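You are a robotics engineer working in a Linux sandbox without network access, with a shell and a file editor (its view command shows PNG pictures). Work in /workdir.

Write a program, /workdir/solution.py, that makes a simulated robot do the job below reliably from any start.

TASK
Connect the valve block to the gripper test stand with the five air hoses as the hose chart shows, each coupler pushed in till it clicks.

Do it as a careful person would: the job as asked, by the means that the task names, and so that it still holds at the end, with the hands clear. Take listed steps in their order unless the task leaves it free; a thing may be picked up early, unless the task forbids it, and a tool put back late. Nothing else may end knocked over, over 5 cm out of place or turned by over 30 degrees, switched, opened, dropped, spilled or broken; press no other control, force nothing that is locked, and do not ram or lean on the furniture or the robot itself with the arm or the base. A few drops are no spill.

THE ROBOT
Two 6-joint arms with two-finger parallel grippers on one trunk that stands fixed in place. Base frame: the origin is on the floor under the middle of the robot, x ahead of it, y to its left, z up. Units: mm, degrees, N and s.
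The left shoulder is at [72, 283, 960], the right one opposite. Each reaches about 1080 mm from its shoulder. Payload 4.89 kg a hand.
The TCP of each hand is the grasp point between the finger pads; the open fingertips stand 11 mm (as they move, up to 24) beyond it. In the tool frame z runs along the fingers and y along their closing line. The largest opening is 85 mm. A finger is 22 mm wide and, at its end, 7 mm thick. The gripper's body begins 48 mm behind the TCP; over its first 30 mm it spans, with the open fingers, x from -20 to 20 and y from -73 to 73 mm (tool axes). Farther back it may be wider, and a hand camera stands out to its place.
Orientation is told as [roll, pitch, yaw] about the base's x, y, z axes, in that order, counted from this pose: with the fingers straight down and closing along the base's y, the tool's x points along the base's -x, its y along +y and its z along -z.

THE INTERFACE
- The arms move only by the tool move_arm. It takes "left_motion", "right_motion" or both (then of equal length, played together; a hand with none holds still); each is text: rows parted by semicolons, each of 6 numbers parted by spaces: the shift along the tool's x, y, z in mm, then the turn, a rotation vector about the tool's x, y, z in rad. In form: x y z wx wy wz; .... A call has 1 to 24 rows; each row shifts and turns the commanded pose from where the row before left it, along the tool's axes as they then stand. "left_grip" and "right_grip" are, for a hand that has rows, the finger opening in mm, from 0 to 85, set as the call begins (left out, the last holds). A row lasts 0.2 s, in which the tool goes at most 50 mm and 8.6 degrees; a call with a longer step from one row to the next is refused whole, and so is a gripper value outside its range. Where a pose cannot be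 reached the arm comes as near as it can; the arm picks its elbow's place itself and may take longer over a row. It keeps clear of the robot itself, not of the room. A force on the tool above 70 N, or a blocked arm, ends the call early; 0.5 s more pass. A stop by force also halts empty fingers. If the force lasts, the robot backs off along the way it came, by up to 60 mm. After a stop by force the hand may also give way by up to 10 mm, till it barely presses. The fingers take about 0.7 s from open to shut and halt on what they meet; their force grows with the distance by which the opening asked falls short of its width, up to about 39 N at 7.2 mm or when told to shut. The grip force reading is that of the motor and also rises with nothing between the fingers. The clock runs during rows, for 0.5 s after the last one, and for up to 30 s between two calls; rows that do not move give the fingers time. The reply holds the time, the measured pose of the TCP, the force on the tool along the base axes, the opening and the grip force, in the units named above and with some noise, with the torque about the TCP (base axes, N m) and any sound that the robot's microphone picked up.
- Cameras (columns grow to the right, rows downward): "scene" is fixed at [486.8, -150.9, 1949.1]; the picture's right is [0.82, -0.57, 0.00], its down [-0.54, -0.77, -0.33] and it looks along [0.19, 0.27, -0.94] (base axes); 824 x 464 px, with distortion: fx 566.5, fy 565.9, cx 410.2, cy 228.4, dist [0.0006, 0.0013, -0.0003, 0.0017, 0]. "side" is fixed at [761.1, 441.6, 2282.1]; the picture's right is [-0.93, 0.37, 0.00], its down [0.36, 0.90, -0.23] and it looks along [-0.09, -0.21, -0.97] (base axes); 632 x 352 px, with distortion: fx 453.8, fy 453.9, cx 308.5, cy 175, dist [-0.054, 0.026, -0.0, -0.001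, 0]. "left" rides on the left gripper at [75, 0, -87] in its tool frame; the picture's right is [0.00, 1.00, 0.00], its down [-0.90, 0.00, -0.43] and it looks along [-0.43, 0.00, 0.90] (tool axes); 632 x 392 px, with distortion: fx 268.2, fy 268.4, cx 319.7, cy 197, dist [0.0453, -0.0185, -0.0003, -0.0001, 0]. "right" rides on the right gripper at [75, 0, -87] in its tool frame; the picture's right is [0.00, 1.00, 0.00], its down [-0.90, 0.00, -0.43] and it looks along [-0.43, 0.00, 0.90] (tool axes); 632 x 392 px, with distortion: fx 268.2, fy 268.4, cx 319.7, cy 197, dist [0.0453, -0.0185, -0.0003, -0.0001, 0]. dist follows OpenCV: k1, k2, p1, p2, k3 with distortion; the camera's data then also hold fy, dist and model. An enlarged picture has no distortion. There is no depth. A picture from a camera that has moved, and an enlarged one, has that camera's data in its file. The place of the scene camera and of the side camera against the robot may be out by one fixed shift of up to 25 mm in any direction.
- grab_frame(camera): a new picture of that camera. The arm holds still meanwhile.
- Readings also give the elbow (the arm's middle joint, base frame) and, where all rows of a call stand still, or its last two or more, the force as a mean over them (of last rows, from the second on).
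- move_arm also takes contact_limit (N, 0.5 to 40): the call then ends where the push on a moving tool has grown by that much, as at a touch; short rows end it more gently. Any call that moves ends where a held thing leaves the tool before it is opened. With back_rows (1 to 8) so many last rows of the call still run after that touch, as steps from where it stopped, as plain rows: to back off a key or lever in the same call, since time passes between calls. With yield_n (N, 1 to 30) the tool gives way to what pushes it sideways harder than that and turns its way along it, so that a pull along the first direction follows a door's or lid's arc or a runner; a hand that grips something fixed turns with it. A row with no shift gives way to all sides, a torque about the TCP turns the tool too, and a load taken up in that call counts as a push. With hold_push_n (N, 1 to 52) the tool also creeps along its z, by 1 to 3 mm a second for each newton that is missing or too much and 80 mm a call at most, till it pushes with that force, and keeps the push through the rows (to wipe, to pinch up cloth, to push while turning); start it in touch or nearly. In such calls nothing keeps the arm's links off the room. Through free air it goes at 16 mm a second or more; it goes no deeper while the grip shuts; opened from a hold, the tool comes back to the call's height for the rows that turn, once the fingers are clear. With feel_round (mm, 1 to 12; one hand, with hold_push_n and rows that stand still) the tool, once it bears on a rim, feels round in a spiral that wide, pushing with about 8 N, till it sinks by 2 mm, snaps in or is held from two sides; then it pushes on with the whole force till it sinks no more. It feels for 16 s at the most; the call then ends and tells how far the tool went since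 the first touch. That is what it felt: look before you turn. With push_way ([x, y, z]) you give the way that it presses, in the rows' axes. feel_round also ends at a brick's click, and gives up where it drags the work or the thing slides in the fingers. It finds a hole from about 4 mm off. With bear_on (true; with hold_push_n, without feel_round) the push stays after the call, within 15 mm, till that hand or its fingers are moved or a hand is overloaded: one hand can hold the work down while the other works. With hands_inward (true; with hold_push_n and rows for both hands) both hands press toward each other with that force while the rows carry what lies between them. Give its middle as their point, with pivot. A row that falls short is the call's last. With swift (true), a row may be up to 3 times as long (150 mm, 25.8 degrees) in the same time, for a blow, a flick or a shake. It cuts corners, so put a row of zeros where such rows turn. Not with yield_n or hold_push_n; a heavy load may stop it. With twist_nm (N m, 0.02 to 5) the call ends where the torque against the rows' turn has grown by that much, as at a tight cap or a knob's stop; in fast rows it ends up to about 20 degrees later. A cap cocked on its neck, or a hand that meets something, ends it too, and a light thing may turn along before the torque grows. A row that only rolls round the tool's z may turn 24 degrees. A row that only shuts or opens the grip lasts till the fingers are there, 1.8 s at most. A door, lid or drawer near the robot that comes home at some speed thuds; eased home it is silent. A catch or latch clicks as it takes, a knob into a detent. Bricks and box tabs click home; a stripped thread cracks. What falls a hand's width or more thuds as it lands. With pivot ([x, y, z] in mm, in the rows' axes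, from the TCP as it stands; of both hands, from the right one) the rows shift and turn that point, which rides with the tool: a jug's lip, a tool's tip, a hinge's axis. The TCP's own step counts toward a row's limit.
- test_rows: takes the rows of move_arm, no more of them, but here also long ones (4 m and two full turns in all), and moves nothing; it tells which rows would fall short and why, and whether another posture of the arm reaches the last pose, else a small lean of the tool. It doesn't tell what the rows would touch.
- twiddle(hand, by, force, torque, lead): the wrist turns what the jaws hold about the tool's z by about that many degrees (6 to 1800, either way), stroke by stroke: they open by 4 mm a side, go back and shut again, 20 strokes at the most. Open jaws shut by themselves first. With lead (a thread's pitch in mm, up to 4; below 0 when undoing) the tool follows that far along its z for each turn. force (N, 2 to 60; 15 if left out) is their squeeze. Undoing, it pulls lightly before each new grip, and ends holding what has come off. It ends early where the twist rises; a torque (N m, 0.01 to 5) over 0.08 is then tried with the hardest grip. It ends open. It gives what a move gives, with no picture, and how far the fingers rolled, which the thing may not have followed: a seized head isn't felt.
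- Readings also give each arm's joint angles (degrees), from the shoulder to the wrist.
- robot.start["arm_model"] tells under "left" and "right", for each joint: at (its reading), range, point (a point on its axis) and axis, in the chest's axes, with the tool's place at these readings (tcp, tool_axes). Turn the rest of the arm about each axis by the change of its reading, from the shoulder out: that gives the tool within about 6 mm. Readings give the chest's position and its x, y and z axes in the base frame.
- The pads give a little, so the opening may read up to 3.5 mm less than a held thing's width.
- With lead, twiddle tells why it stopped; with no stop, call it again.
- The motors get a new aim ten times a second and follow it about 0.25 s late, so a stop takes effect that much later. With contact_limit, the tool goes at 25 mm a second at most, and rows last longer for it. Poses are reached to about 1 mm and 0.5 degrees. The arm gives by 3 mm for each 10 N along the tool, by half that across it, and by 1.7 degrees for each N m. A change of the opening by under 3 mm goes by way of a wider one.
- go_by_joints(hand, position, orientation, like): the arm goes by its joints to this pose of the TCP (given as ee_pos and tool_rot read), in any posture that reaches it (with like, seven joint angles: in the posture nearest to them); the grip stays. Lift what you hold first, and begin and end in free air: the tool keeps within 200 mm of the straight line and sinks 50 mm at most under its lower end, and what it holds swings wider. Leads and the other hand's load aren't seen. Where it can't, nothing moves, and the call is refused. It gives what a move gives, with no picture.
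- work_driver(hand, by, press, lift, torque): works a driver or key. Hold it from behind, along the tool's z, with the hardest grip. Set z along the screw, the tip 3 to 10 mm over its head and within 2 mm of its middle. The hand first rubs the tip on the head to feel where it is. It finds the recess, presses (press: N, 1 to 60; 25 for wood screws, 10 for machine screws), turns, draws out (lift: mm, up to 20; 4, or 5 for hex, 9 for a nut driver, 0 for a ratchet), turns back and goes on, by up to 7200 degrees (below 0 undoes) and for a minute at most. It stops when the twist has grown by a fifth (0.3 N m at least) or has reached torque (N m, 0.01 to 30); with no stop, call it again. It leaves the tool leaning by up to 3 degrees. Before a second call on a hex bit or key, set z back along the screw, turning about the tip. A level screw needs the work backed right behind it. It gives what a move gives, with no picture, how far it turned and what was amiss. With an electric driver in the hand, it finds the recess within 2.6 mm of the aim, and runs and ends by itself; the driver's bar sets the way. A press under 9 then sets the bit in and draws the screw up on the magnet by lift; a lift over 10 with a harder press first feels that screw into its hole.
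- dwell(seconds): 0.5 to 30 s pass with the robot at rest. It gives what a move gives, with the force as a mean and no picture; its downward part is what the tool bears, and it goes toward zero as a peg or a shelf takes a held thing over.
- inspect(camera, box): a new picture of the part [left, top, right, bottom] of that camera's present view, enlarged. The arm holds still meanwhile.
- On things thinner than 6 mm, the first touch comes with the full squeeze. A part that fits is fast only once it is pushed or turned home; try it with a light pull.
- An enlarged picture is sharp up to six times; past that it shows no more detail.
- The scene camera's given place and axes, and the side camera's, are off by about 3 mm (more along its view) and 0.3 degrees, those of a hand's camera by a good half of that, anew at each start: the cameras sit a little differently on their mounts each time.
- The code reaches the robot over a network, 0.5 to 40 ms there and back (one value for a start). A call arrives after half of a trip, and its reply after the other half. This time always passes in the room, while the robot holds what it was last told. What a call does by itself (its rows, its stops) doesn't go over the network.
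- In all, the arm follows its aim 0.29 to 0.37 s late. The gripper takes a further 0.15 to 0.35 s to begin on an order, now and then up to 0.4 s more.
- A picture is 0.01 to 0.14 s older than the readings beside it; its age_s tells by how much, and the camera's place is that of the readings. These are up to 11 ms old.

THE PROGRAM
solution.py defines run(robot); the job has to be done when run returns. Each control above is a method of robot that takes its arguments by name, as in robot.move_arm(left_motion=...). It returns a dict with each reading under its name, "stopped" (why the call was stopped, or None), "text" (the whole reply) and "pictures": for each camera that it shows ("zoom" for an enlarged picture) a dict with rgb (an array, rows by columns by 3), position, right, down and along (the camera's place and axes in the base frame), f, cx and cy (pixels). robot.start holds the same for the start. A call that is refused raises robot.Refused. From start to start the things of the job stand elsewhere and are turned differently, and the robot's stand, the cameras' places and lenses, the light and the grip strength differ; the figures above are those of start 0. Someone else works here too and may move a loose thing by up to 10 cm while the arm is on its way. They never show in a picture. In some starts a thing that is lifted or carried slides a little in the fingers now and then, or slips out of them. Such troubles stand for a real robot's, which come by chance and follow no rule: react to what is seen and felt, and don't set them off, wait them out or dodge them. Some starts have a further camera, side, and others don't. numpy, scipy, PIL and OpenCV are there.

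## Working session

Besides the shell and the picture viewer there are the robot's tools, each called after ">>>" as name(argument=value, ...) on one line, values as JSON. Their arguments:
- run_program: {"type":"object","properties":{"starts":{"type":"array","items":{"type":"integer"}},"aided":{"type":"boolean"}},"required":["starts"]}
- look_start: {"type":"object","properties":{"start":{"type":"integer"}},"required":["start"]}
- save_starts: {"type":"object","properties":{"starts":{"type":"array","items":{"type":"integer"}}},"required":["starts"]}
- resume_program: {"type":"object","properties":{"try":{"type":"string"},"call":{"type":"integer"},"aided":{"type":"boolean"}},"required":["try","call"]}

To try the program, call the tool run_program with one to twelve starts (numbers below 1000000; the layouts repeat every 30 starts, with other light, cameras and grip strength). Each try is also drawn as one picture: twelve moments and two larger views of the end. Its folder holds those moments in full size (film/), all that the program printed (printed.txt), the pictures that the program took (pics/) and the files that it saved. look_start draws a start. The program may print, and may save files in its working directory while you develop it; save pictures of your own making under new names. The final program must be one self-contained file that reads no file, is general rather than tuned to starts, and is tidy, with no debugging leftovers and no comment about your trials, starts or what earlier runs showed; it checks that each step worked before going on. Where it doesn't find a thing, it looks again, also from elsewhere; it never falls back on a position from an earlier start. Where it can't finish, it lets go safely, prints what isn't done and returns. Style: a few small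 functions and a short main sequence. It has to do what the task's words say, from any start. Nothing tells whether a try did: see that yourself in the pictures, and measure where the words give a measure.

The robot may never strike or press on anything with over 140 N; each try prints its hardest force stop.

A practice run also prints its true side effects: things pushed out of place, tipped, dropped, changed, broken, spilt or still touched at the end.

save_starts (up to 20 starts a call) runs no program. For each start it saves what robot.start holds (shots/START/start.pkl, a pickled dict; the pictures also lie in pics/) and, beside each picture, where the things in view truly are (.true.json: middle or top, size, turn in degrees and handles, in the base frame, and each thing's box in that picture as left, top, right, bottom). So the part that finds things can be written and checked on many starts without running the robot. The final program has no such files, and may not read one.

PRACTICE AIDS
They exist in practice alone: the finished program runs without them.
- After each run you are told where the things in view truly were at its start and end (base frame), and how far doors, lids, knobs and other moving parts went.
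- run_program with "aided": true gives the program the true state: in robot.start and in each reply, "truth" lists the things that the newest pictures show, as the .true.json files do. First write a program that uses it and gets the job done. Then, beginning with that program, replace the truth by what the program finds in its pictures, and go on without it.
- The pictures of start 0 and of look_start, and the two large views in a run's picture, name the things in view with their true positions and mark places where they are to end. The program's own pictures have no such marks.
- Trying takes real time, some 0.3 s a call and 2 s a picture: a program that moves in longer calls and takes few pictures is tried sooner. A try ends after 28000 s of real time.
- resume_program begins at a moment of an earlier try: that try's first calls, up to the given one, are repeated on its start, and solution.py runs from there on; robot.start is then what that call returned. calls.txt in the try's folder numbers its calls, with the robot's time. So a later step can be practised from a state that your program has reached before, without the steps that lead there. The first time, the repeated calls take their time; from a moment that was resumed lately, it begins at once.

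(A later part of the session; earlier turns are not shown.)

View /workdir/runs/037_start518/film.png

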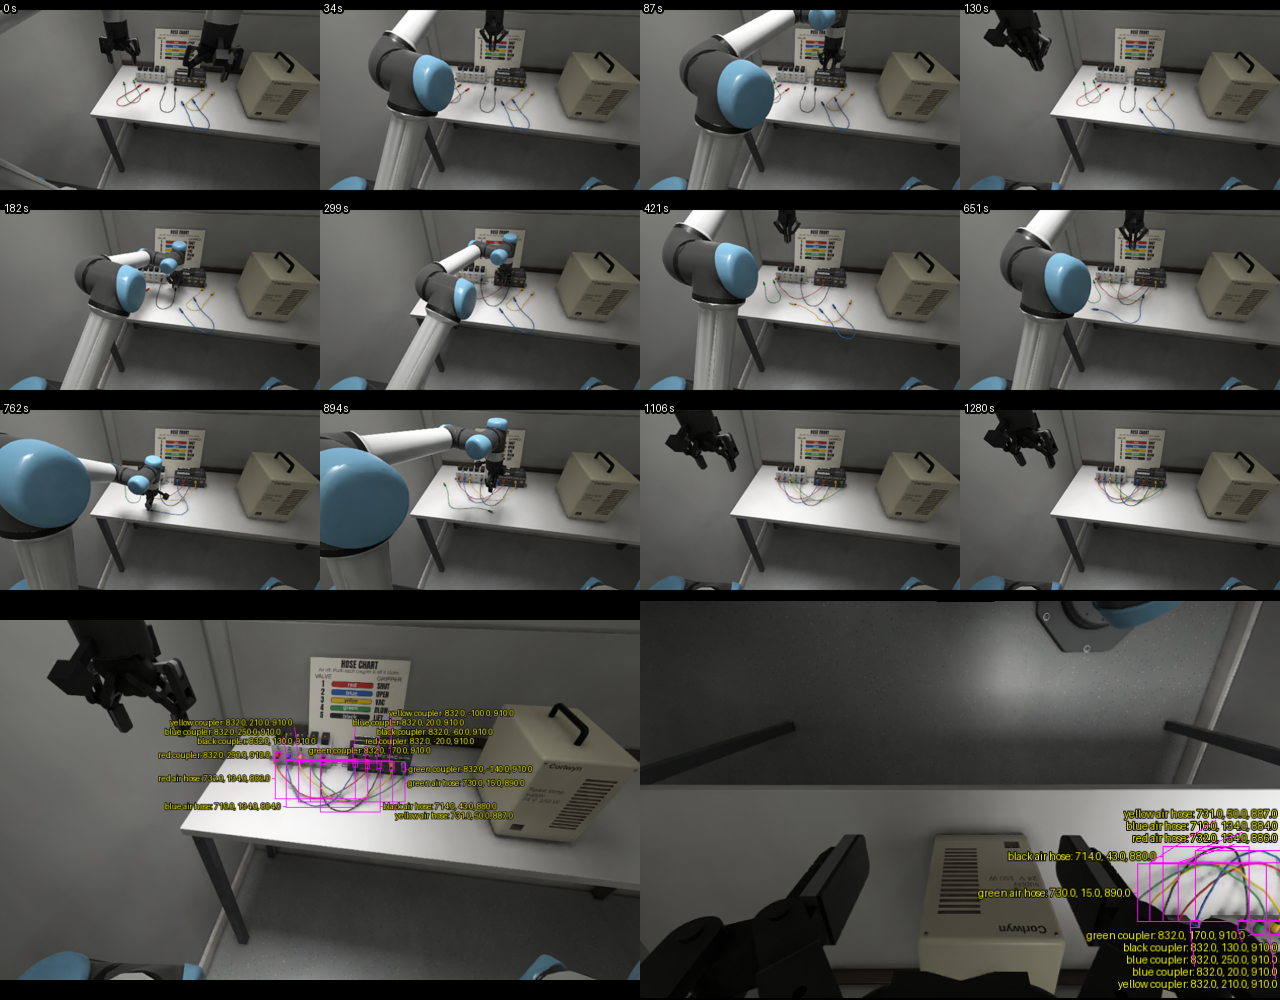

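```bash
cd /workdir; for s in 531 532; do ls runs/038_start$s/pics/*.png | tail -8; done; ls runs/038_start532/film
python3 - <<'E'
import glob
from PIL import Image
rows=[]
for s in (531,532):
    fs=sorted(glob.glob(f'/workdir/runs/038_start{s}/pics/*.png'))[-4:]
    rows.append([Image.open(f).convert('RGB') for f in fs])
    print([i.size for i in rows[-1]])
W,H=640,400
im=Image.new('RGB',(2*W,4*H))
for k,i in enumerate(sum(rows,[])):
    i=i.copy(); i.thumbnail((W,H)); im.paste(i,((k%2)*W,(k//2)*H))
im.save('/tmp/last_531_532.png')
E
```

```text
runs/038_start531/pics/326_left.png
runs/038_start531/pics/336_zoom.png
runs/038_start531/pics/346_zoom.png
runs/038_start531/pics/347_zoom.png
runs/038_start531/pics/349_left.png
runs/038_start531/pics/359_zoom.png
runs/038_start531/pics/371_zoom.png
runs/038_start531/pics/373_zoom.png
runs/038_start532/pics/441_left.png
runs/038_start532/pics/450_zoom.png
runs/038_start532/pics/463_zoom.png
runs/038_start532/pics/466_zoom.png
runs/038_start532/pics/469_zoom.png
runs/038_start532/pics/470_zoom.png
runs/038_start532/pics/485_zoom.png
runs/038_start532/pics/488_zoom.png
00_0s.png
01_33s.png
02_77s.png
03_105s.png
04_159s.png
05_225s.png
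06_320s.png
07_445s.png
08_625s.png
09_735s.png
10_866s.png
11_985s.png
[(632, 392), (632, 389), (632, 389), (632, 389)]
[(632, 389), (632, 389), (632, 389), (632, 389)]
```

View /tmp/last_531_532.png

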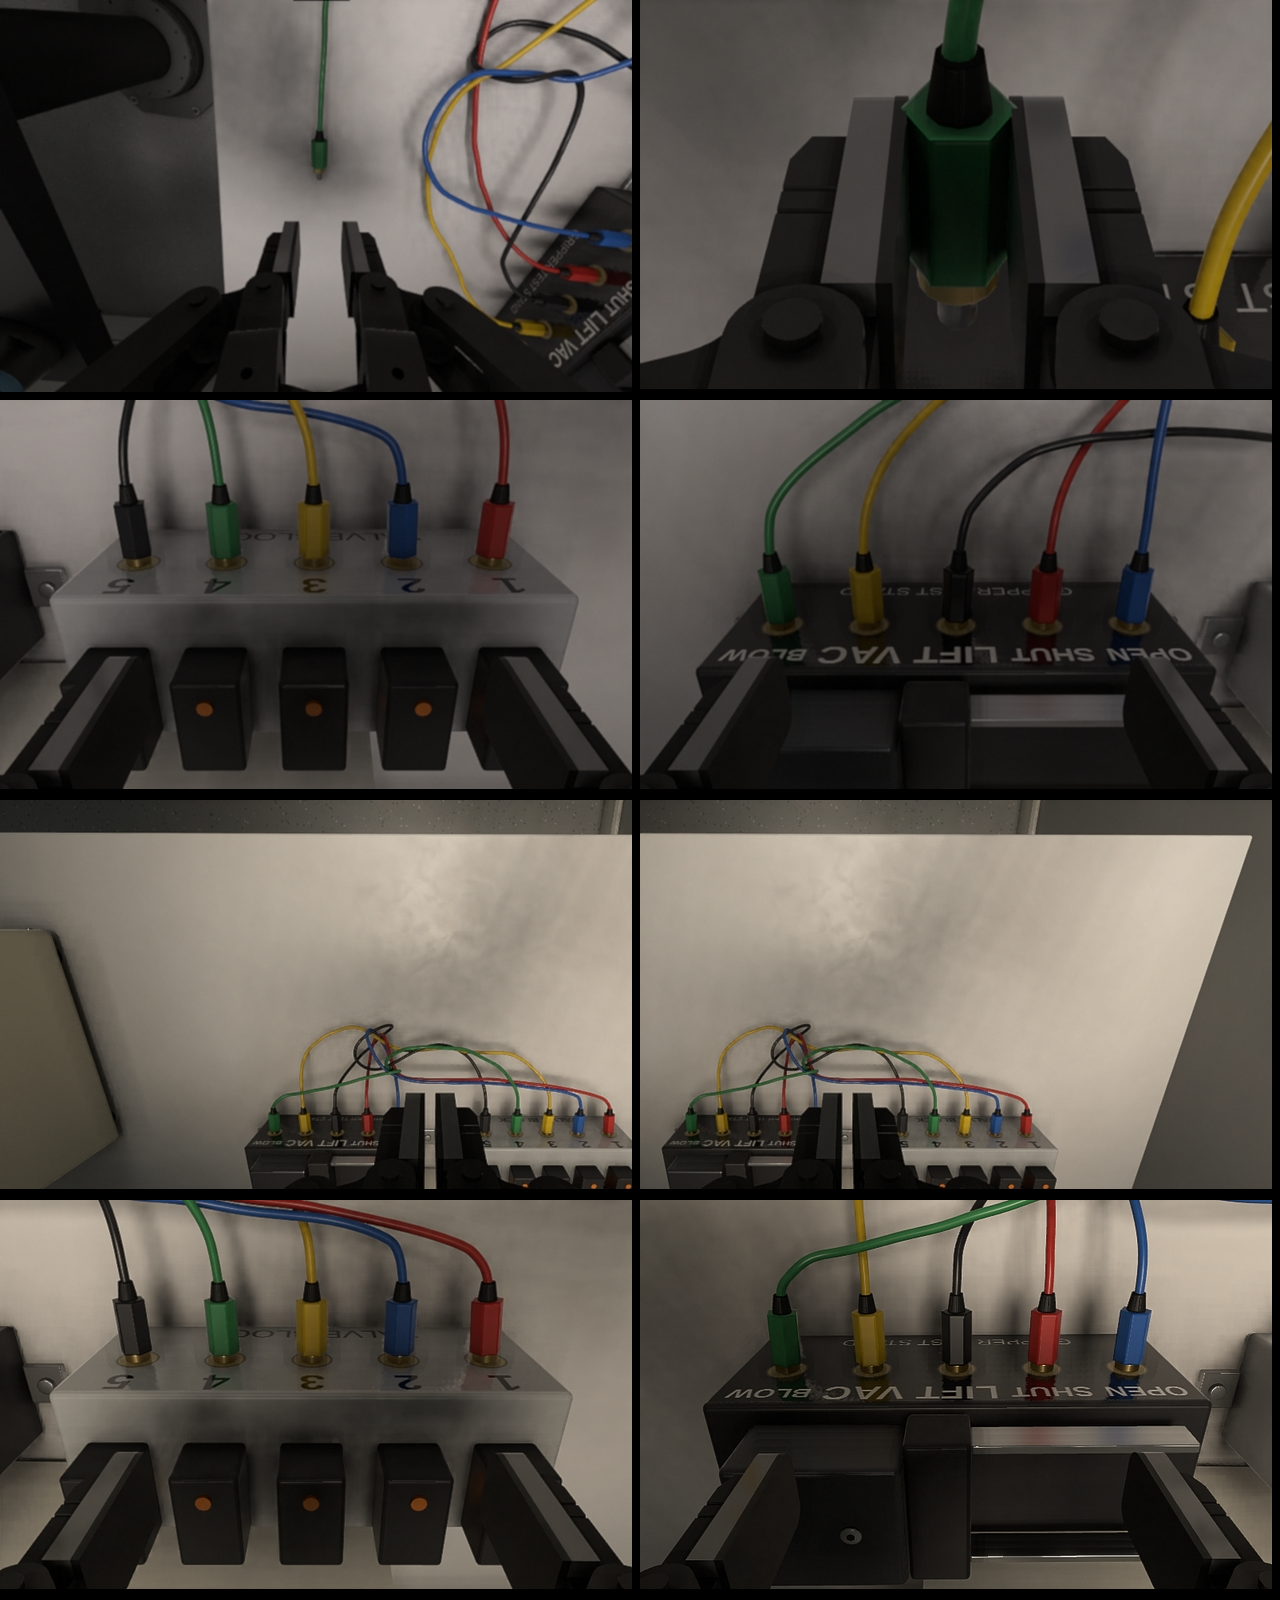

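```bash
cd /workdir; sed -n 1180,1485p solution.py
```

```text
    return Planner(arms, blocks, bench, ports)


def travel(plan, arm, goal, **options):
    """Takes a hand to goal by a free way, after sending the other one home."""
    for other in plan.arms:
        if other is not arm and np.abs(other.aim - other.home).max() > 10:
            other.travel(other.home, plan.obstacles(other))
    arm.travel(goal, plan.obstacles(arm), **options)


def look_from(plan, pose, opening, *parts):
    """Enlarged parts of the view from pose, or from as near to it as a hand gets."""
    goals = {arm: arm.nearest(pose, plan.obstacles(arm)) for arm in plan.arms}
    arm = max(goals, key=lambda arm: (arm.least_gap([goals[arm]], plan.obstacles(arm)) > 0,
                                      goals[arm][0] + 15 * arm.side))
    travel(plan, arm, goals[arm], grip=opening, rest=2)
    return [arm.look(part) for part in parts]


def map_table(plan, views, low, high):
    for view, box in itertools.product(views, plan.fixtures() + [plan.seat(*key).box() for key in plan.plugged]):
        view.hide(box.corners())
    return Map(views, plan.bench, low, high)


def survey(plan, lookout):
    """Maps the table and notes the loose ends, from that lookout and from more while one is not in sight."""
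    bench, views = plan.bench, []
    for offset in np.roll(LOOKOUTS, -lookout, axis=0):
        with contextlib.suppress(Trouble):
            views = look_from(plan, pose_at(between(plan.blocks) + offset, pitch=-5), 4, *HALVES_OF_PICTURE) + views
            plan.table = map_table(plan, views, (bench.front, bench.right), (bench.back, bench.left))
            plan.ends = [end for colour in COLOURS for end in loose_ends(plan, colour, views[0])]
            if sum(end.in_sight for end in plan.ends) + len(plan.plugged) == len(plan.ports):
                return
    if not views:
        raise Trouble("no hand gets to a place from which to see the table")


def loose_ends(plan, colour, view):
    """The hose's ends that are not plugged in.  One that is out of sight is found by following the hose.

    The end for the valve block is the one that lies to the left, and from which the hose bends to the left.
    """
    table, blocks = plan.table, [block for block in (VALVE, STAND) if (colour, block) not in plan.plugged]
    found = [(place, yaw, table.trace(colour, place + RELIEF_END * heading(yaw), yaw + 180), True)
             for place, yaw in (table.couplers(colour)[:len(blocks)] if blocks else [])]
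    if len(found) == len(blocks) - 1:
        if found:
            hose = found[0][2]
        else:
            seat = plan.seat(colour, 1 - blocks[0])
            ray = seat.tail - view.position
            on_map = view.position + ray * (table.origin[2] - view.position[2]) / ray[2]
            hose = table.trace(colour, on_map, seat.yaw + 180)
        if len(hose) > 12:
            found.append((hose[-1], bearing(hose[-1] - hose[-5]), hose[::-1], False))
    if len(found) < len(blocks):
        return []
    found.sort(key=lambda end: -end[0][1] - 0.5 * turning(end[2]))
    return [End(colour, block, place, wound(yaw, block), hose, in_sight)
            for block, (place, yaw, hose, in_sight) in zip(blocks, found)]


def stands_out(plan, seat, view):
    """How far that coupler's dark tail stands back from its place, or None if it is not seen in its port.

    Only its rear end is matched, as the rest is seen against the dark block and not against the table.
    """
    ports = Map([view], plan.bench, seat.middle - 60, seat.middle + 60, PORT_HEIGHT)
    hidden = PORT_HEIGHT * (seat.middle[0] + COLLAR_FRONT - view.position[0]) / (view.position[2] - plan.bench.height)
    likeness, middle, _ = ports.fit_coupler(seat.colour, seat.middle, [seat.yaw], 7, int(COLLAR_FRONT - hidden) - 3)
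    along = np.arange(-8, 4, 0.25)
    brightness = ports.patch(ports.shades, seat.tail, seat.yaw, along, np.arange(-4.0, 5)).max(2).mean(1)
    back = -along[ndimage.gaussian_filter1d(brightness, 3, order=1).argmin()]
    return back if likeness > 0.55 and abs((middle - seat.middle) @ heading(seat.yaw + 90)) < 4.5 else None


def check_ports(plan):
    """Looks down on the couplers that clicked: strikes off those that are gone, and doubts those that stand out."""
    for index, block in enumerate(plan.blocks):
        view, = look_from(plan, pose_at(block.middle + (-85, 0, 200), CAMERA), 85, MIDDLE_OF_PICTURE)
        view.hide(block.boxes()[0].corners())
        for key in [key for key in plan.plugged if key[1] == index]:
            back = stands_out(plan, plan.seat(*key), view)
            if back is None:
                plan.plugged.remove(key)
            elif back > 1 and key not in plan.pressed:
                plan.doubtful.add(key)


# ---------------------------------------------------------------- handling

MOST_MOVES, LIGHT_GRIP, BETWEEN_FINGERS = 60, 9.5, (255, 195, 385, 300)


def look_closer(plan, grasp):
    """The grasp as corrected by a picture from right above it."""
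    table = map_table(plan, [grasp.arm.look()], grasp.place - 90, grasp.place + 90)
    if grasp.on_hose:
        fit, place, yaw = table.fit_hose(grasp.end.colour, grasp.place, grasp.yaw)
        found = [(place, yaw)] if fit > 0.3 else []
    else:
        found = [(middle - grasp.behind * heading(yaw), yaw) for middle, yaw in table.couplers(grasp.end.colour)]
    for place, yaw in found:
        closer = replace(grasp, place=place, yaw=grasp.yaw + wrap(yaw - grasp.yaw))
        if (apart(place, grasp.place) < 20 and abs(closer.yaw - grasp.yaw) < 30 and plan.least_gap(closer) > 0
                and (plan.crowding or closer.room(table) >= closer.room_needed)):
            return closer
    raise Trouble("it does not lie as expected")


def pick_up(plan, grasp):
    """Lowers the fingers round the end till they touch down, and grips it; gives the grasp as it was made."""
    arm = grasp.arm
    travel(plan, arm, shifted(grasp.pose(), HOVER * UP), grip=grasp.opening, rest=2)
    grasp = look_closer(plan, grasp)
    pose = grasp.pose()
    arm.go(shifted(pose, HOVER * UP), shifted(pose, 18 * UP), pace=25)
    arm.bring((0, 0, 0), pose[:3] + 15 * UP, 1.0)
    arm.move(shifted(arm.aim, -(18 + grasp.raised) * UP), pace=1.8, contact_limit=3)
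    if arm.pose[2] > pose[2] + 2.5:
        raise Trouble("the fingers met something")
    if grasp.raised and arm.pose[2] < pose[2] - grasp.raised / 2:
        arm.bring((0, 0, 0), np.r_[pose[:2], arm.pose[2] + grasp.raised - 0.7], 0.6)
    if grasp.run_in:
        arm.move(shifted(arm.aim, 1.5 * UP - grasp.run_in * heading(grasp.yaw)), pace=3, contact_limit=5)
    if not grasp.astride:
        arm.grip(LIGHT_GRIP if grasp.raised else 0)
        if not grasp.holds():
            raise Trouble(f"the fingers shut to {arm.width} mm")
    return grasp


def lay_down(grasp, *way):
    """Follows the way as far as no hose holds the hand back, and lowers what is held till it touches down."""
    arm = grasp.arm
    arm.move(*way[:-1], shifted(way[-1], 8 * UP), pace=5, contact_limit=6)
    if arm.width > 1:
        arm.move(np.r_[arm.aim[:2], way[-1][2] + 1, arm.aim[3:]], pace=2.5, contact_limit=4)
    if not grasp.holds():
        raise Trouble("it slipped out of the fingers")


def move_aside(plan, move):
    """Takes an end to where it is to be let go, or as far that way as its hose allows."""
    grasp, arm = pick_up(plan, move.grasp), move.grasp.arm
    plan.moved[grasp.end.key].append(move)
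    if grasp.astride:
        arm.move(shifted(arm.aim, move.release.place - move.grasp.place), pace=2.5, contact_limit=6)
    else:
        lay_down(grasp, *plan.delivery(replace(move, grasp=grasp)))
    if apart(arm.pose, move.release.pose()) > 10 and apart(arm.pose, grasp.pose()) < 25:
        raise Trouble("it is held back")


def let_go(plan, arm):
    """Opens the fingers a little and rises slowly out of the hoses' reach, giving way to one that clings to them."""
    boxes, lowest = plan.obstacles(arm, *plan.ends), plan.bench.height + FINGERTIP
    if arm.width < OPENING - 2:
        arm.grip(OPENING + 14 * (arm.least_gap([arm.aim], boxes) > 12))
    if arm.pose[2] > lowest + 30:
        arm.move(shifted(arm.aim, -7 * AHEAD), pace=5, contact_limit=4)
    for _ in range(8):
        rise = (lowest + 2 * HOVER - arm.pose[2]) * UP
        way = [arm.nearest(shifted(arm.aim, share * rise), boxes) for share in (0.5, 1)]
        if rise[2] < 20 or not arm.move(shifted(arm.aim, rise / 4), *way, pace=5, contact_limit=4):
            return
        slack = shifted(arm.aim, 20 * heading(bearing(arm.force)))
        if arm.force @ arm.force > 4 and arm.least_gap([arm.aim, slack], boxes) > 1:
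            arm.move(slack, pace=5, contact_limit=6)


def look_at_held(arm, tip):
    """By how much the held coupler points down, and the place of its tip in the hand as corrected for that.

    One whose hose held its tail off the table is gripped nose down, and its coloured body seems to begin farther on.
    """
    ahead, along = heading(arm.pose[3]), np.arange(-20, 12, 0.25)
    axis = grid(arm.place_of(tip) - PIN_TIP * ahead, ahead, along, np.cross(UP, ahead), np.linspace(-2, 2, 17))
    rgb = arm.look(BETWEEN_FINGERS).sample(axis).mean(1)
    rise = ndimage.gaussian_filter1d(np.ptp(rgb, axis=1) / (rgb.max(1) + 10), 4, order=1)
    droop = np.clip(2.6 * (along[rise.argmax()] + 8.5), 0, 40) * (rise.max() > 0.02)
    return droop, tip - (0.15 * droop * ahead + min(0.2 * droop, 3.6) * UP) @ tool(*arm.pose[3:])


def push_home(grasp, tip, port, inward):
    """Pushes the pin in, feeling round if it meets the rim and levelling it if it sticks; tells whether it clicked."""
    arm = grasp.arm

    def depth():
        return (arm.place_of(tip) - port) @ inward

    arm.heard.discard("snap")
    arm.bring(tip, port - 4 * inward, 0.6)
    arm.move(shifted(arm.aim, 20 * inward), pace=1.2, contact_limit=14, rest=2)
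    if "snap" not in arm.heard and depth() < 4 and grasp.holds():
        way = inward @ tool(*arm.pose[3:])
        arm.play(np.zeros((2, 6)), hold_push_n=20, feel_round=5, push_way=way.round(4).tolist())
        arm.aim = arm.pose
    for nose_up in (4, 6, 7):
        if "snap" not in arm.heard and depth() > 3 and grasp.holds():
            levelled = pose_at(arm.place_of(tip), tip, *(arm.aim[3:] + (0, nose_up, 0)))
            arm.move(levelled, shifted(levelled, (17 - depth()) * inward), pace=1.2, contact_limit=24, rest=2)
    return "snap" in arm.heard


def plug_in(plan, grasp):
    """Takes the gripped coupler into its port; if a hose holds it back or it does not click, lays it back."""
    arm, seat, lift = grasp.arm, plan.seat(*grasp.end.key), plan.lift(grasp)
    tip, inward = grasp.tip(arm.pose), heading(seat.yaw)
    poses = plan.approach(grasp, tip)
    if poses and not arm.move(*lift, poses[0], pace=5, contact_limit=8, rest=2) and grasp.holds():
        droop, tip = look_at_held(arm, tip)
        far, near = plan.approach(replace(grasp, pitch=grasp.pitch + droop), tip) or poses
        arm.go(far, shifted(near, -4 * inward), pace=20)
        if push_home(grasp, tip, seat.middle + COLLAR_FRONT * inward, inward):
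            plan.plugged.add(seat.key)
            return
        arm.move(shifted(arm.aim, -18 * inward), far, poses[0], pace=10)
    if poses and grasp.holds():
        lay_down(grasp, *lift[::-1], grasp.pose())
    raise Trouble("the coupler did not get into its port")


def press_again(plan, grasp):
    """Grips a coupler in its port and pushes it home, harder than it takes to latch."""
    arm, pose = grasp.arm, grasp.pose()
    travel(plan, arm, shifted(pose, CARRY * UP), grip=OPENING, rest=2)
    arm.bring((0, 0, 0), pose[:3] + 30 * UP, 1.0)
    if arm.move(shifted(arm.aim, -30 * UP), pace=2.5, contact_limit=4):
        raise Trouble("the fingers met something")
    arm.grip(0)
    if not grasp.holds() or not arm.move(shifted(arm.aim, 20 * heading(grasp.yaw)), pace=1.2, contact_limit=20):
        raise Trouble("the coupler was not found in its port")
    plan.doubtful.remove(grasp.end.key)
    plan.pressed.add(grasp.end.key)


def carry_out(plan, move):
    """Makes a move and tells whether it worked; the hand ends open and clear whatever comes of it."""
    try:
        if move.grasp.end.key in plan.doubtful:
            press_again(plan, move.grasp)
        elif move.release is None:
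            plug_in(plan, pick_up(plan, move.grasp))
        else:
            move_aside(plan, move)
        return True
    except Trouble:
        return False
    finally:
        let_go(plan, move.grasp.arm)


def all_seated(plan):
    """Whether the job is done; the ports are looked at when all seem filled, or when a coupler may have come out.

    After a pop any coupler may be unlatched even though it still hangs in its port.
    """
    popped = any("pop" in arm.heard for arm in plan.arms)
    for arm in plan.arms:
        arm.heard.clear()
    if popped or (plan.doubtful and plan.failed) or len(plan.plugged) == len(plan.ports):
        check_ports(plan)
        plan.doubtful = set(plan.plugged) if popped else plan.doubtful & plan.plugged
    return not plan.undone()


def connect(plan):
    """Looks and makes one move at a time, till all ten couplers are seen to sit in their ports.

    A grip that failed is not tried again as long as there are others from any lookout.
    """
    idle = 0
    for _ in range(MOST_MOVES):
        survey(plan, idle)
        move = plan.choose(stuck=idle // len(LOOKOUTS))
        if move and not carry_out(plan, move):
            plan.failed.append(move.grasp)
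        else:
            idle = 0 if move else idle + 1
            if idle % len(LOOKOUTS) == 0:
                plan.failed.clear()
        if all_seated(plan):
            return
        if idle == 3 * len(LOOKOUTS):
            raise Trouble("no way was found to get at the remaining ends")
    raise Trouble("too many moves went wrong")


def run(robot):
    try:
        plan = set_up(robot)
    except Trouble as trouble:
        print(f"No hose is connected: {trouble}.")
        return
    try:
        connect(plan)
        print("All five hoses are connected as the chart shows.")
    except Trouble as trouble:
        undone = [f"{colour} at the {BLOCK_NAMES[block]}" for colour, block in sorted(plan.undone())]
        print(f"Stopped, as {trouble}.  Not plugged home: {', '.join(undone) or 'none that is known'}.")
    with contextlib.suppress(Trouble):
        travel(plan, plan.arms[0], plan.arms[0].home)
```

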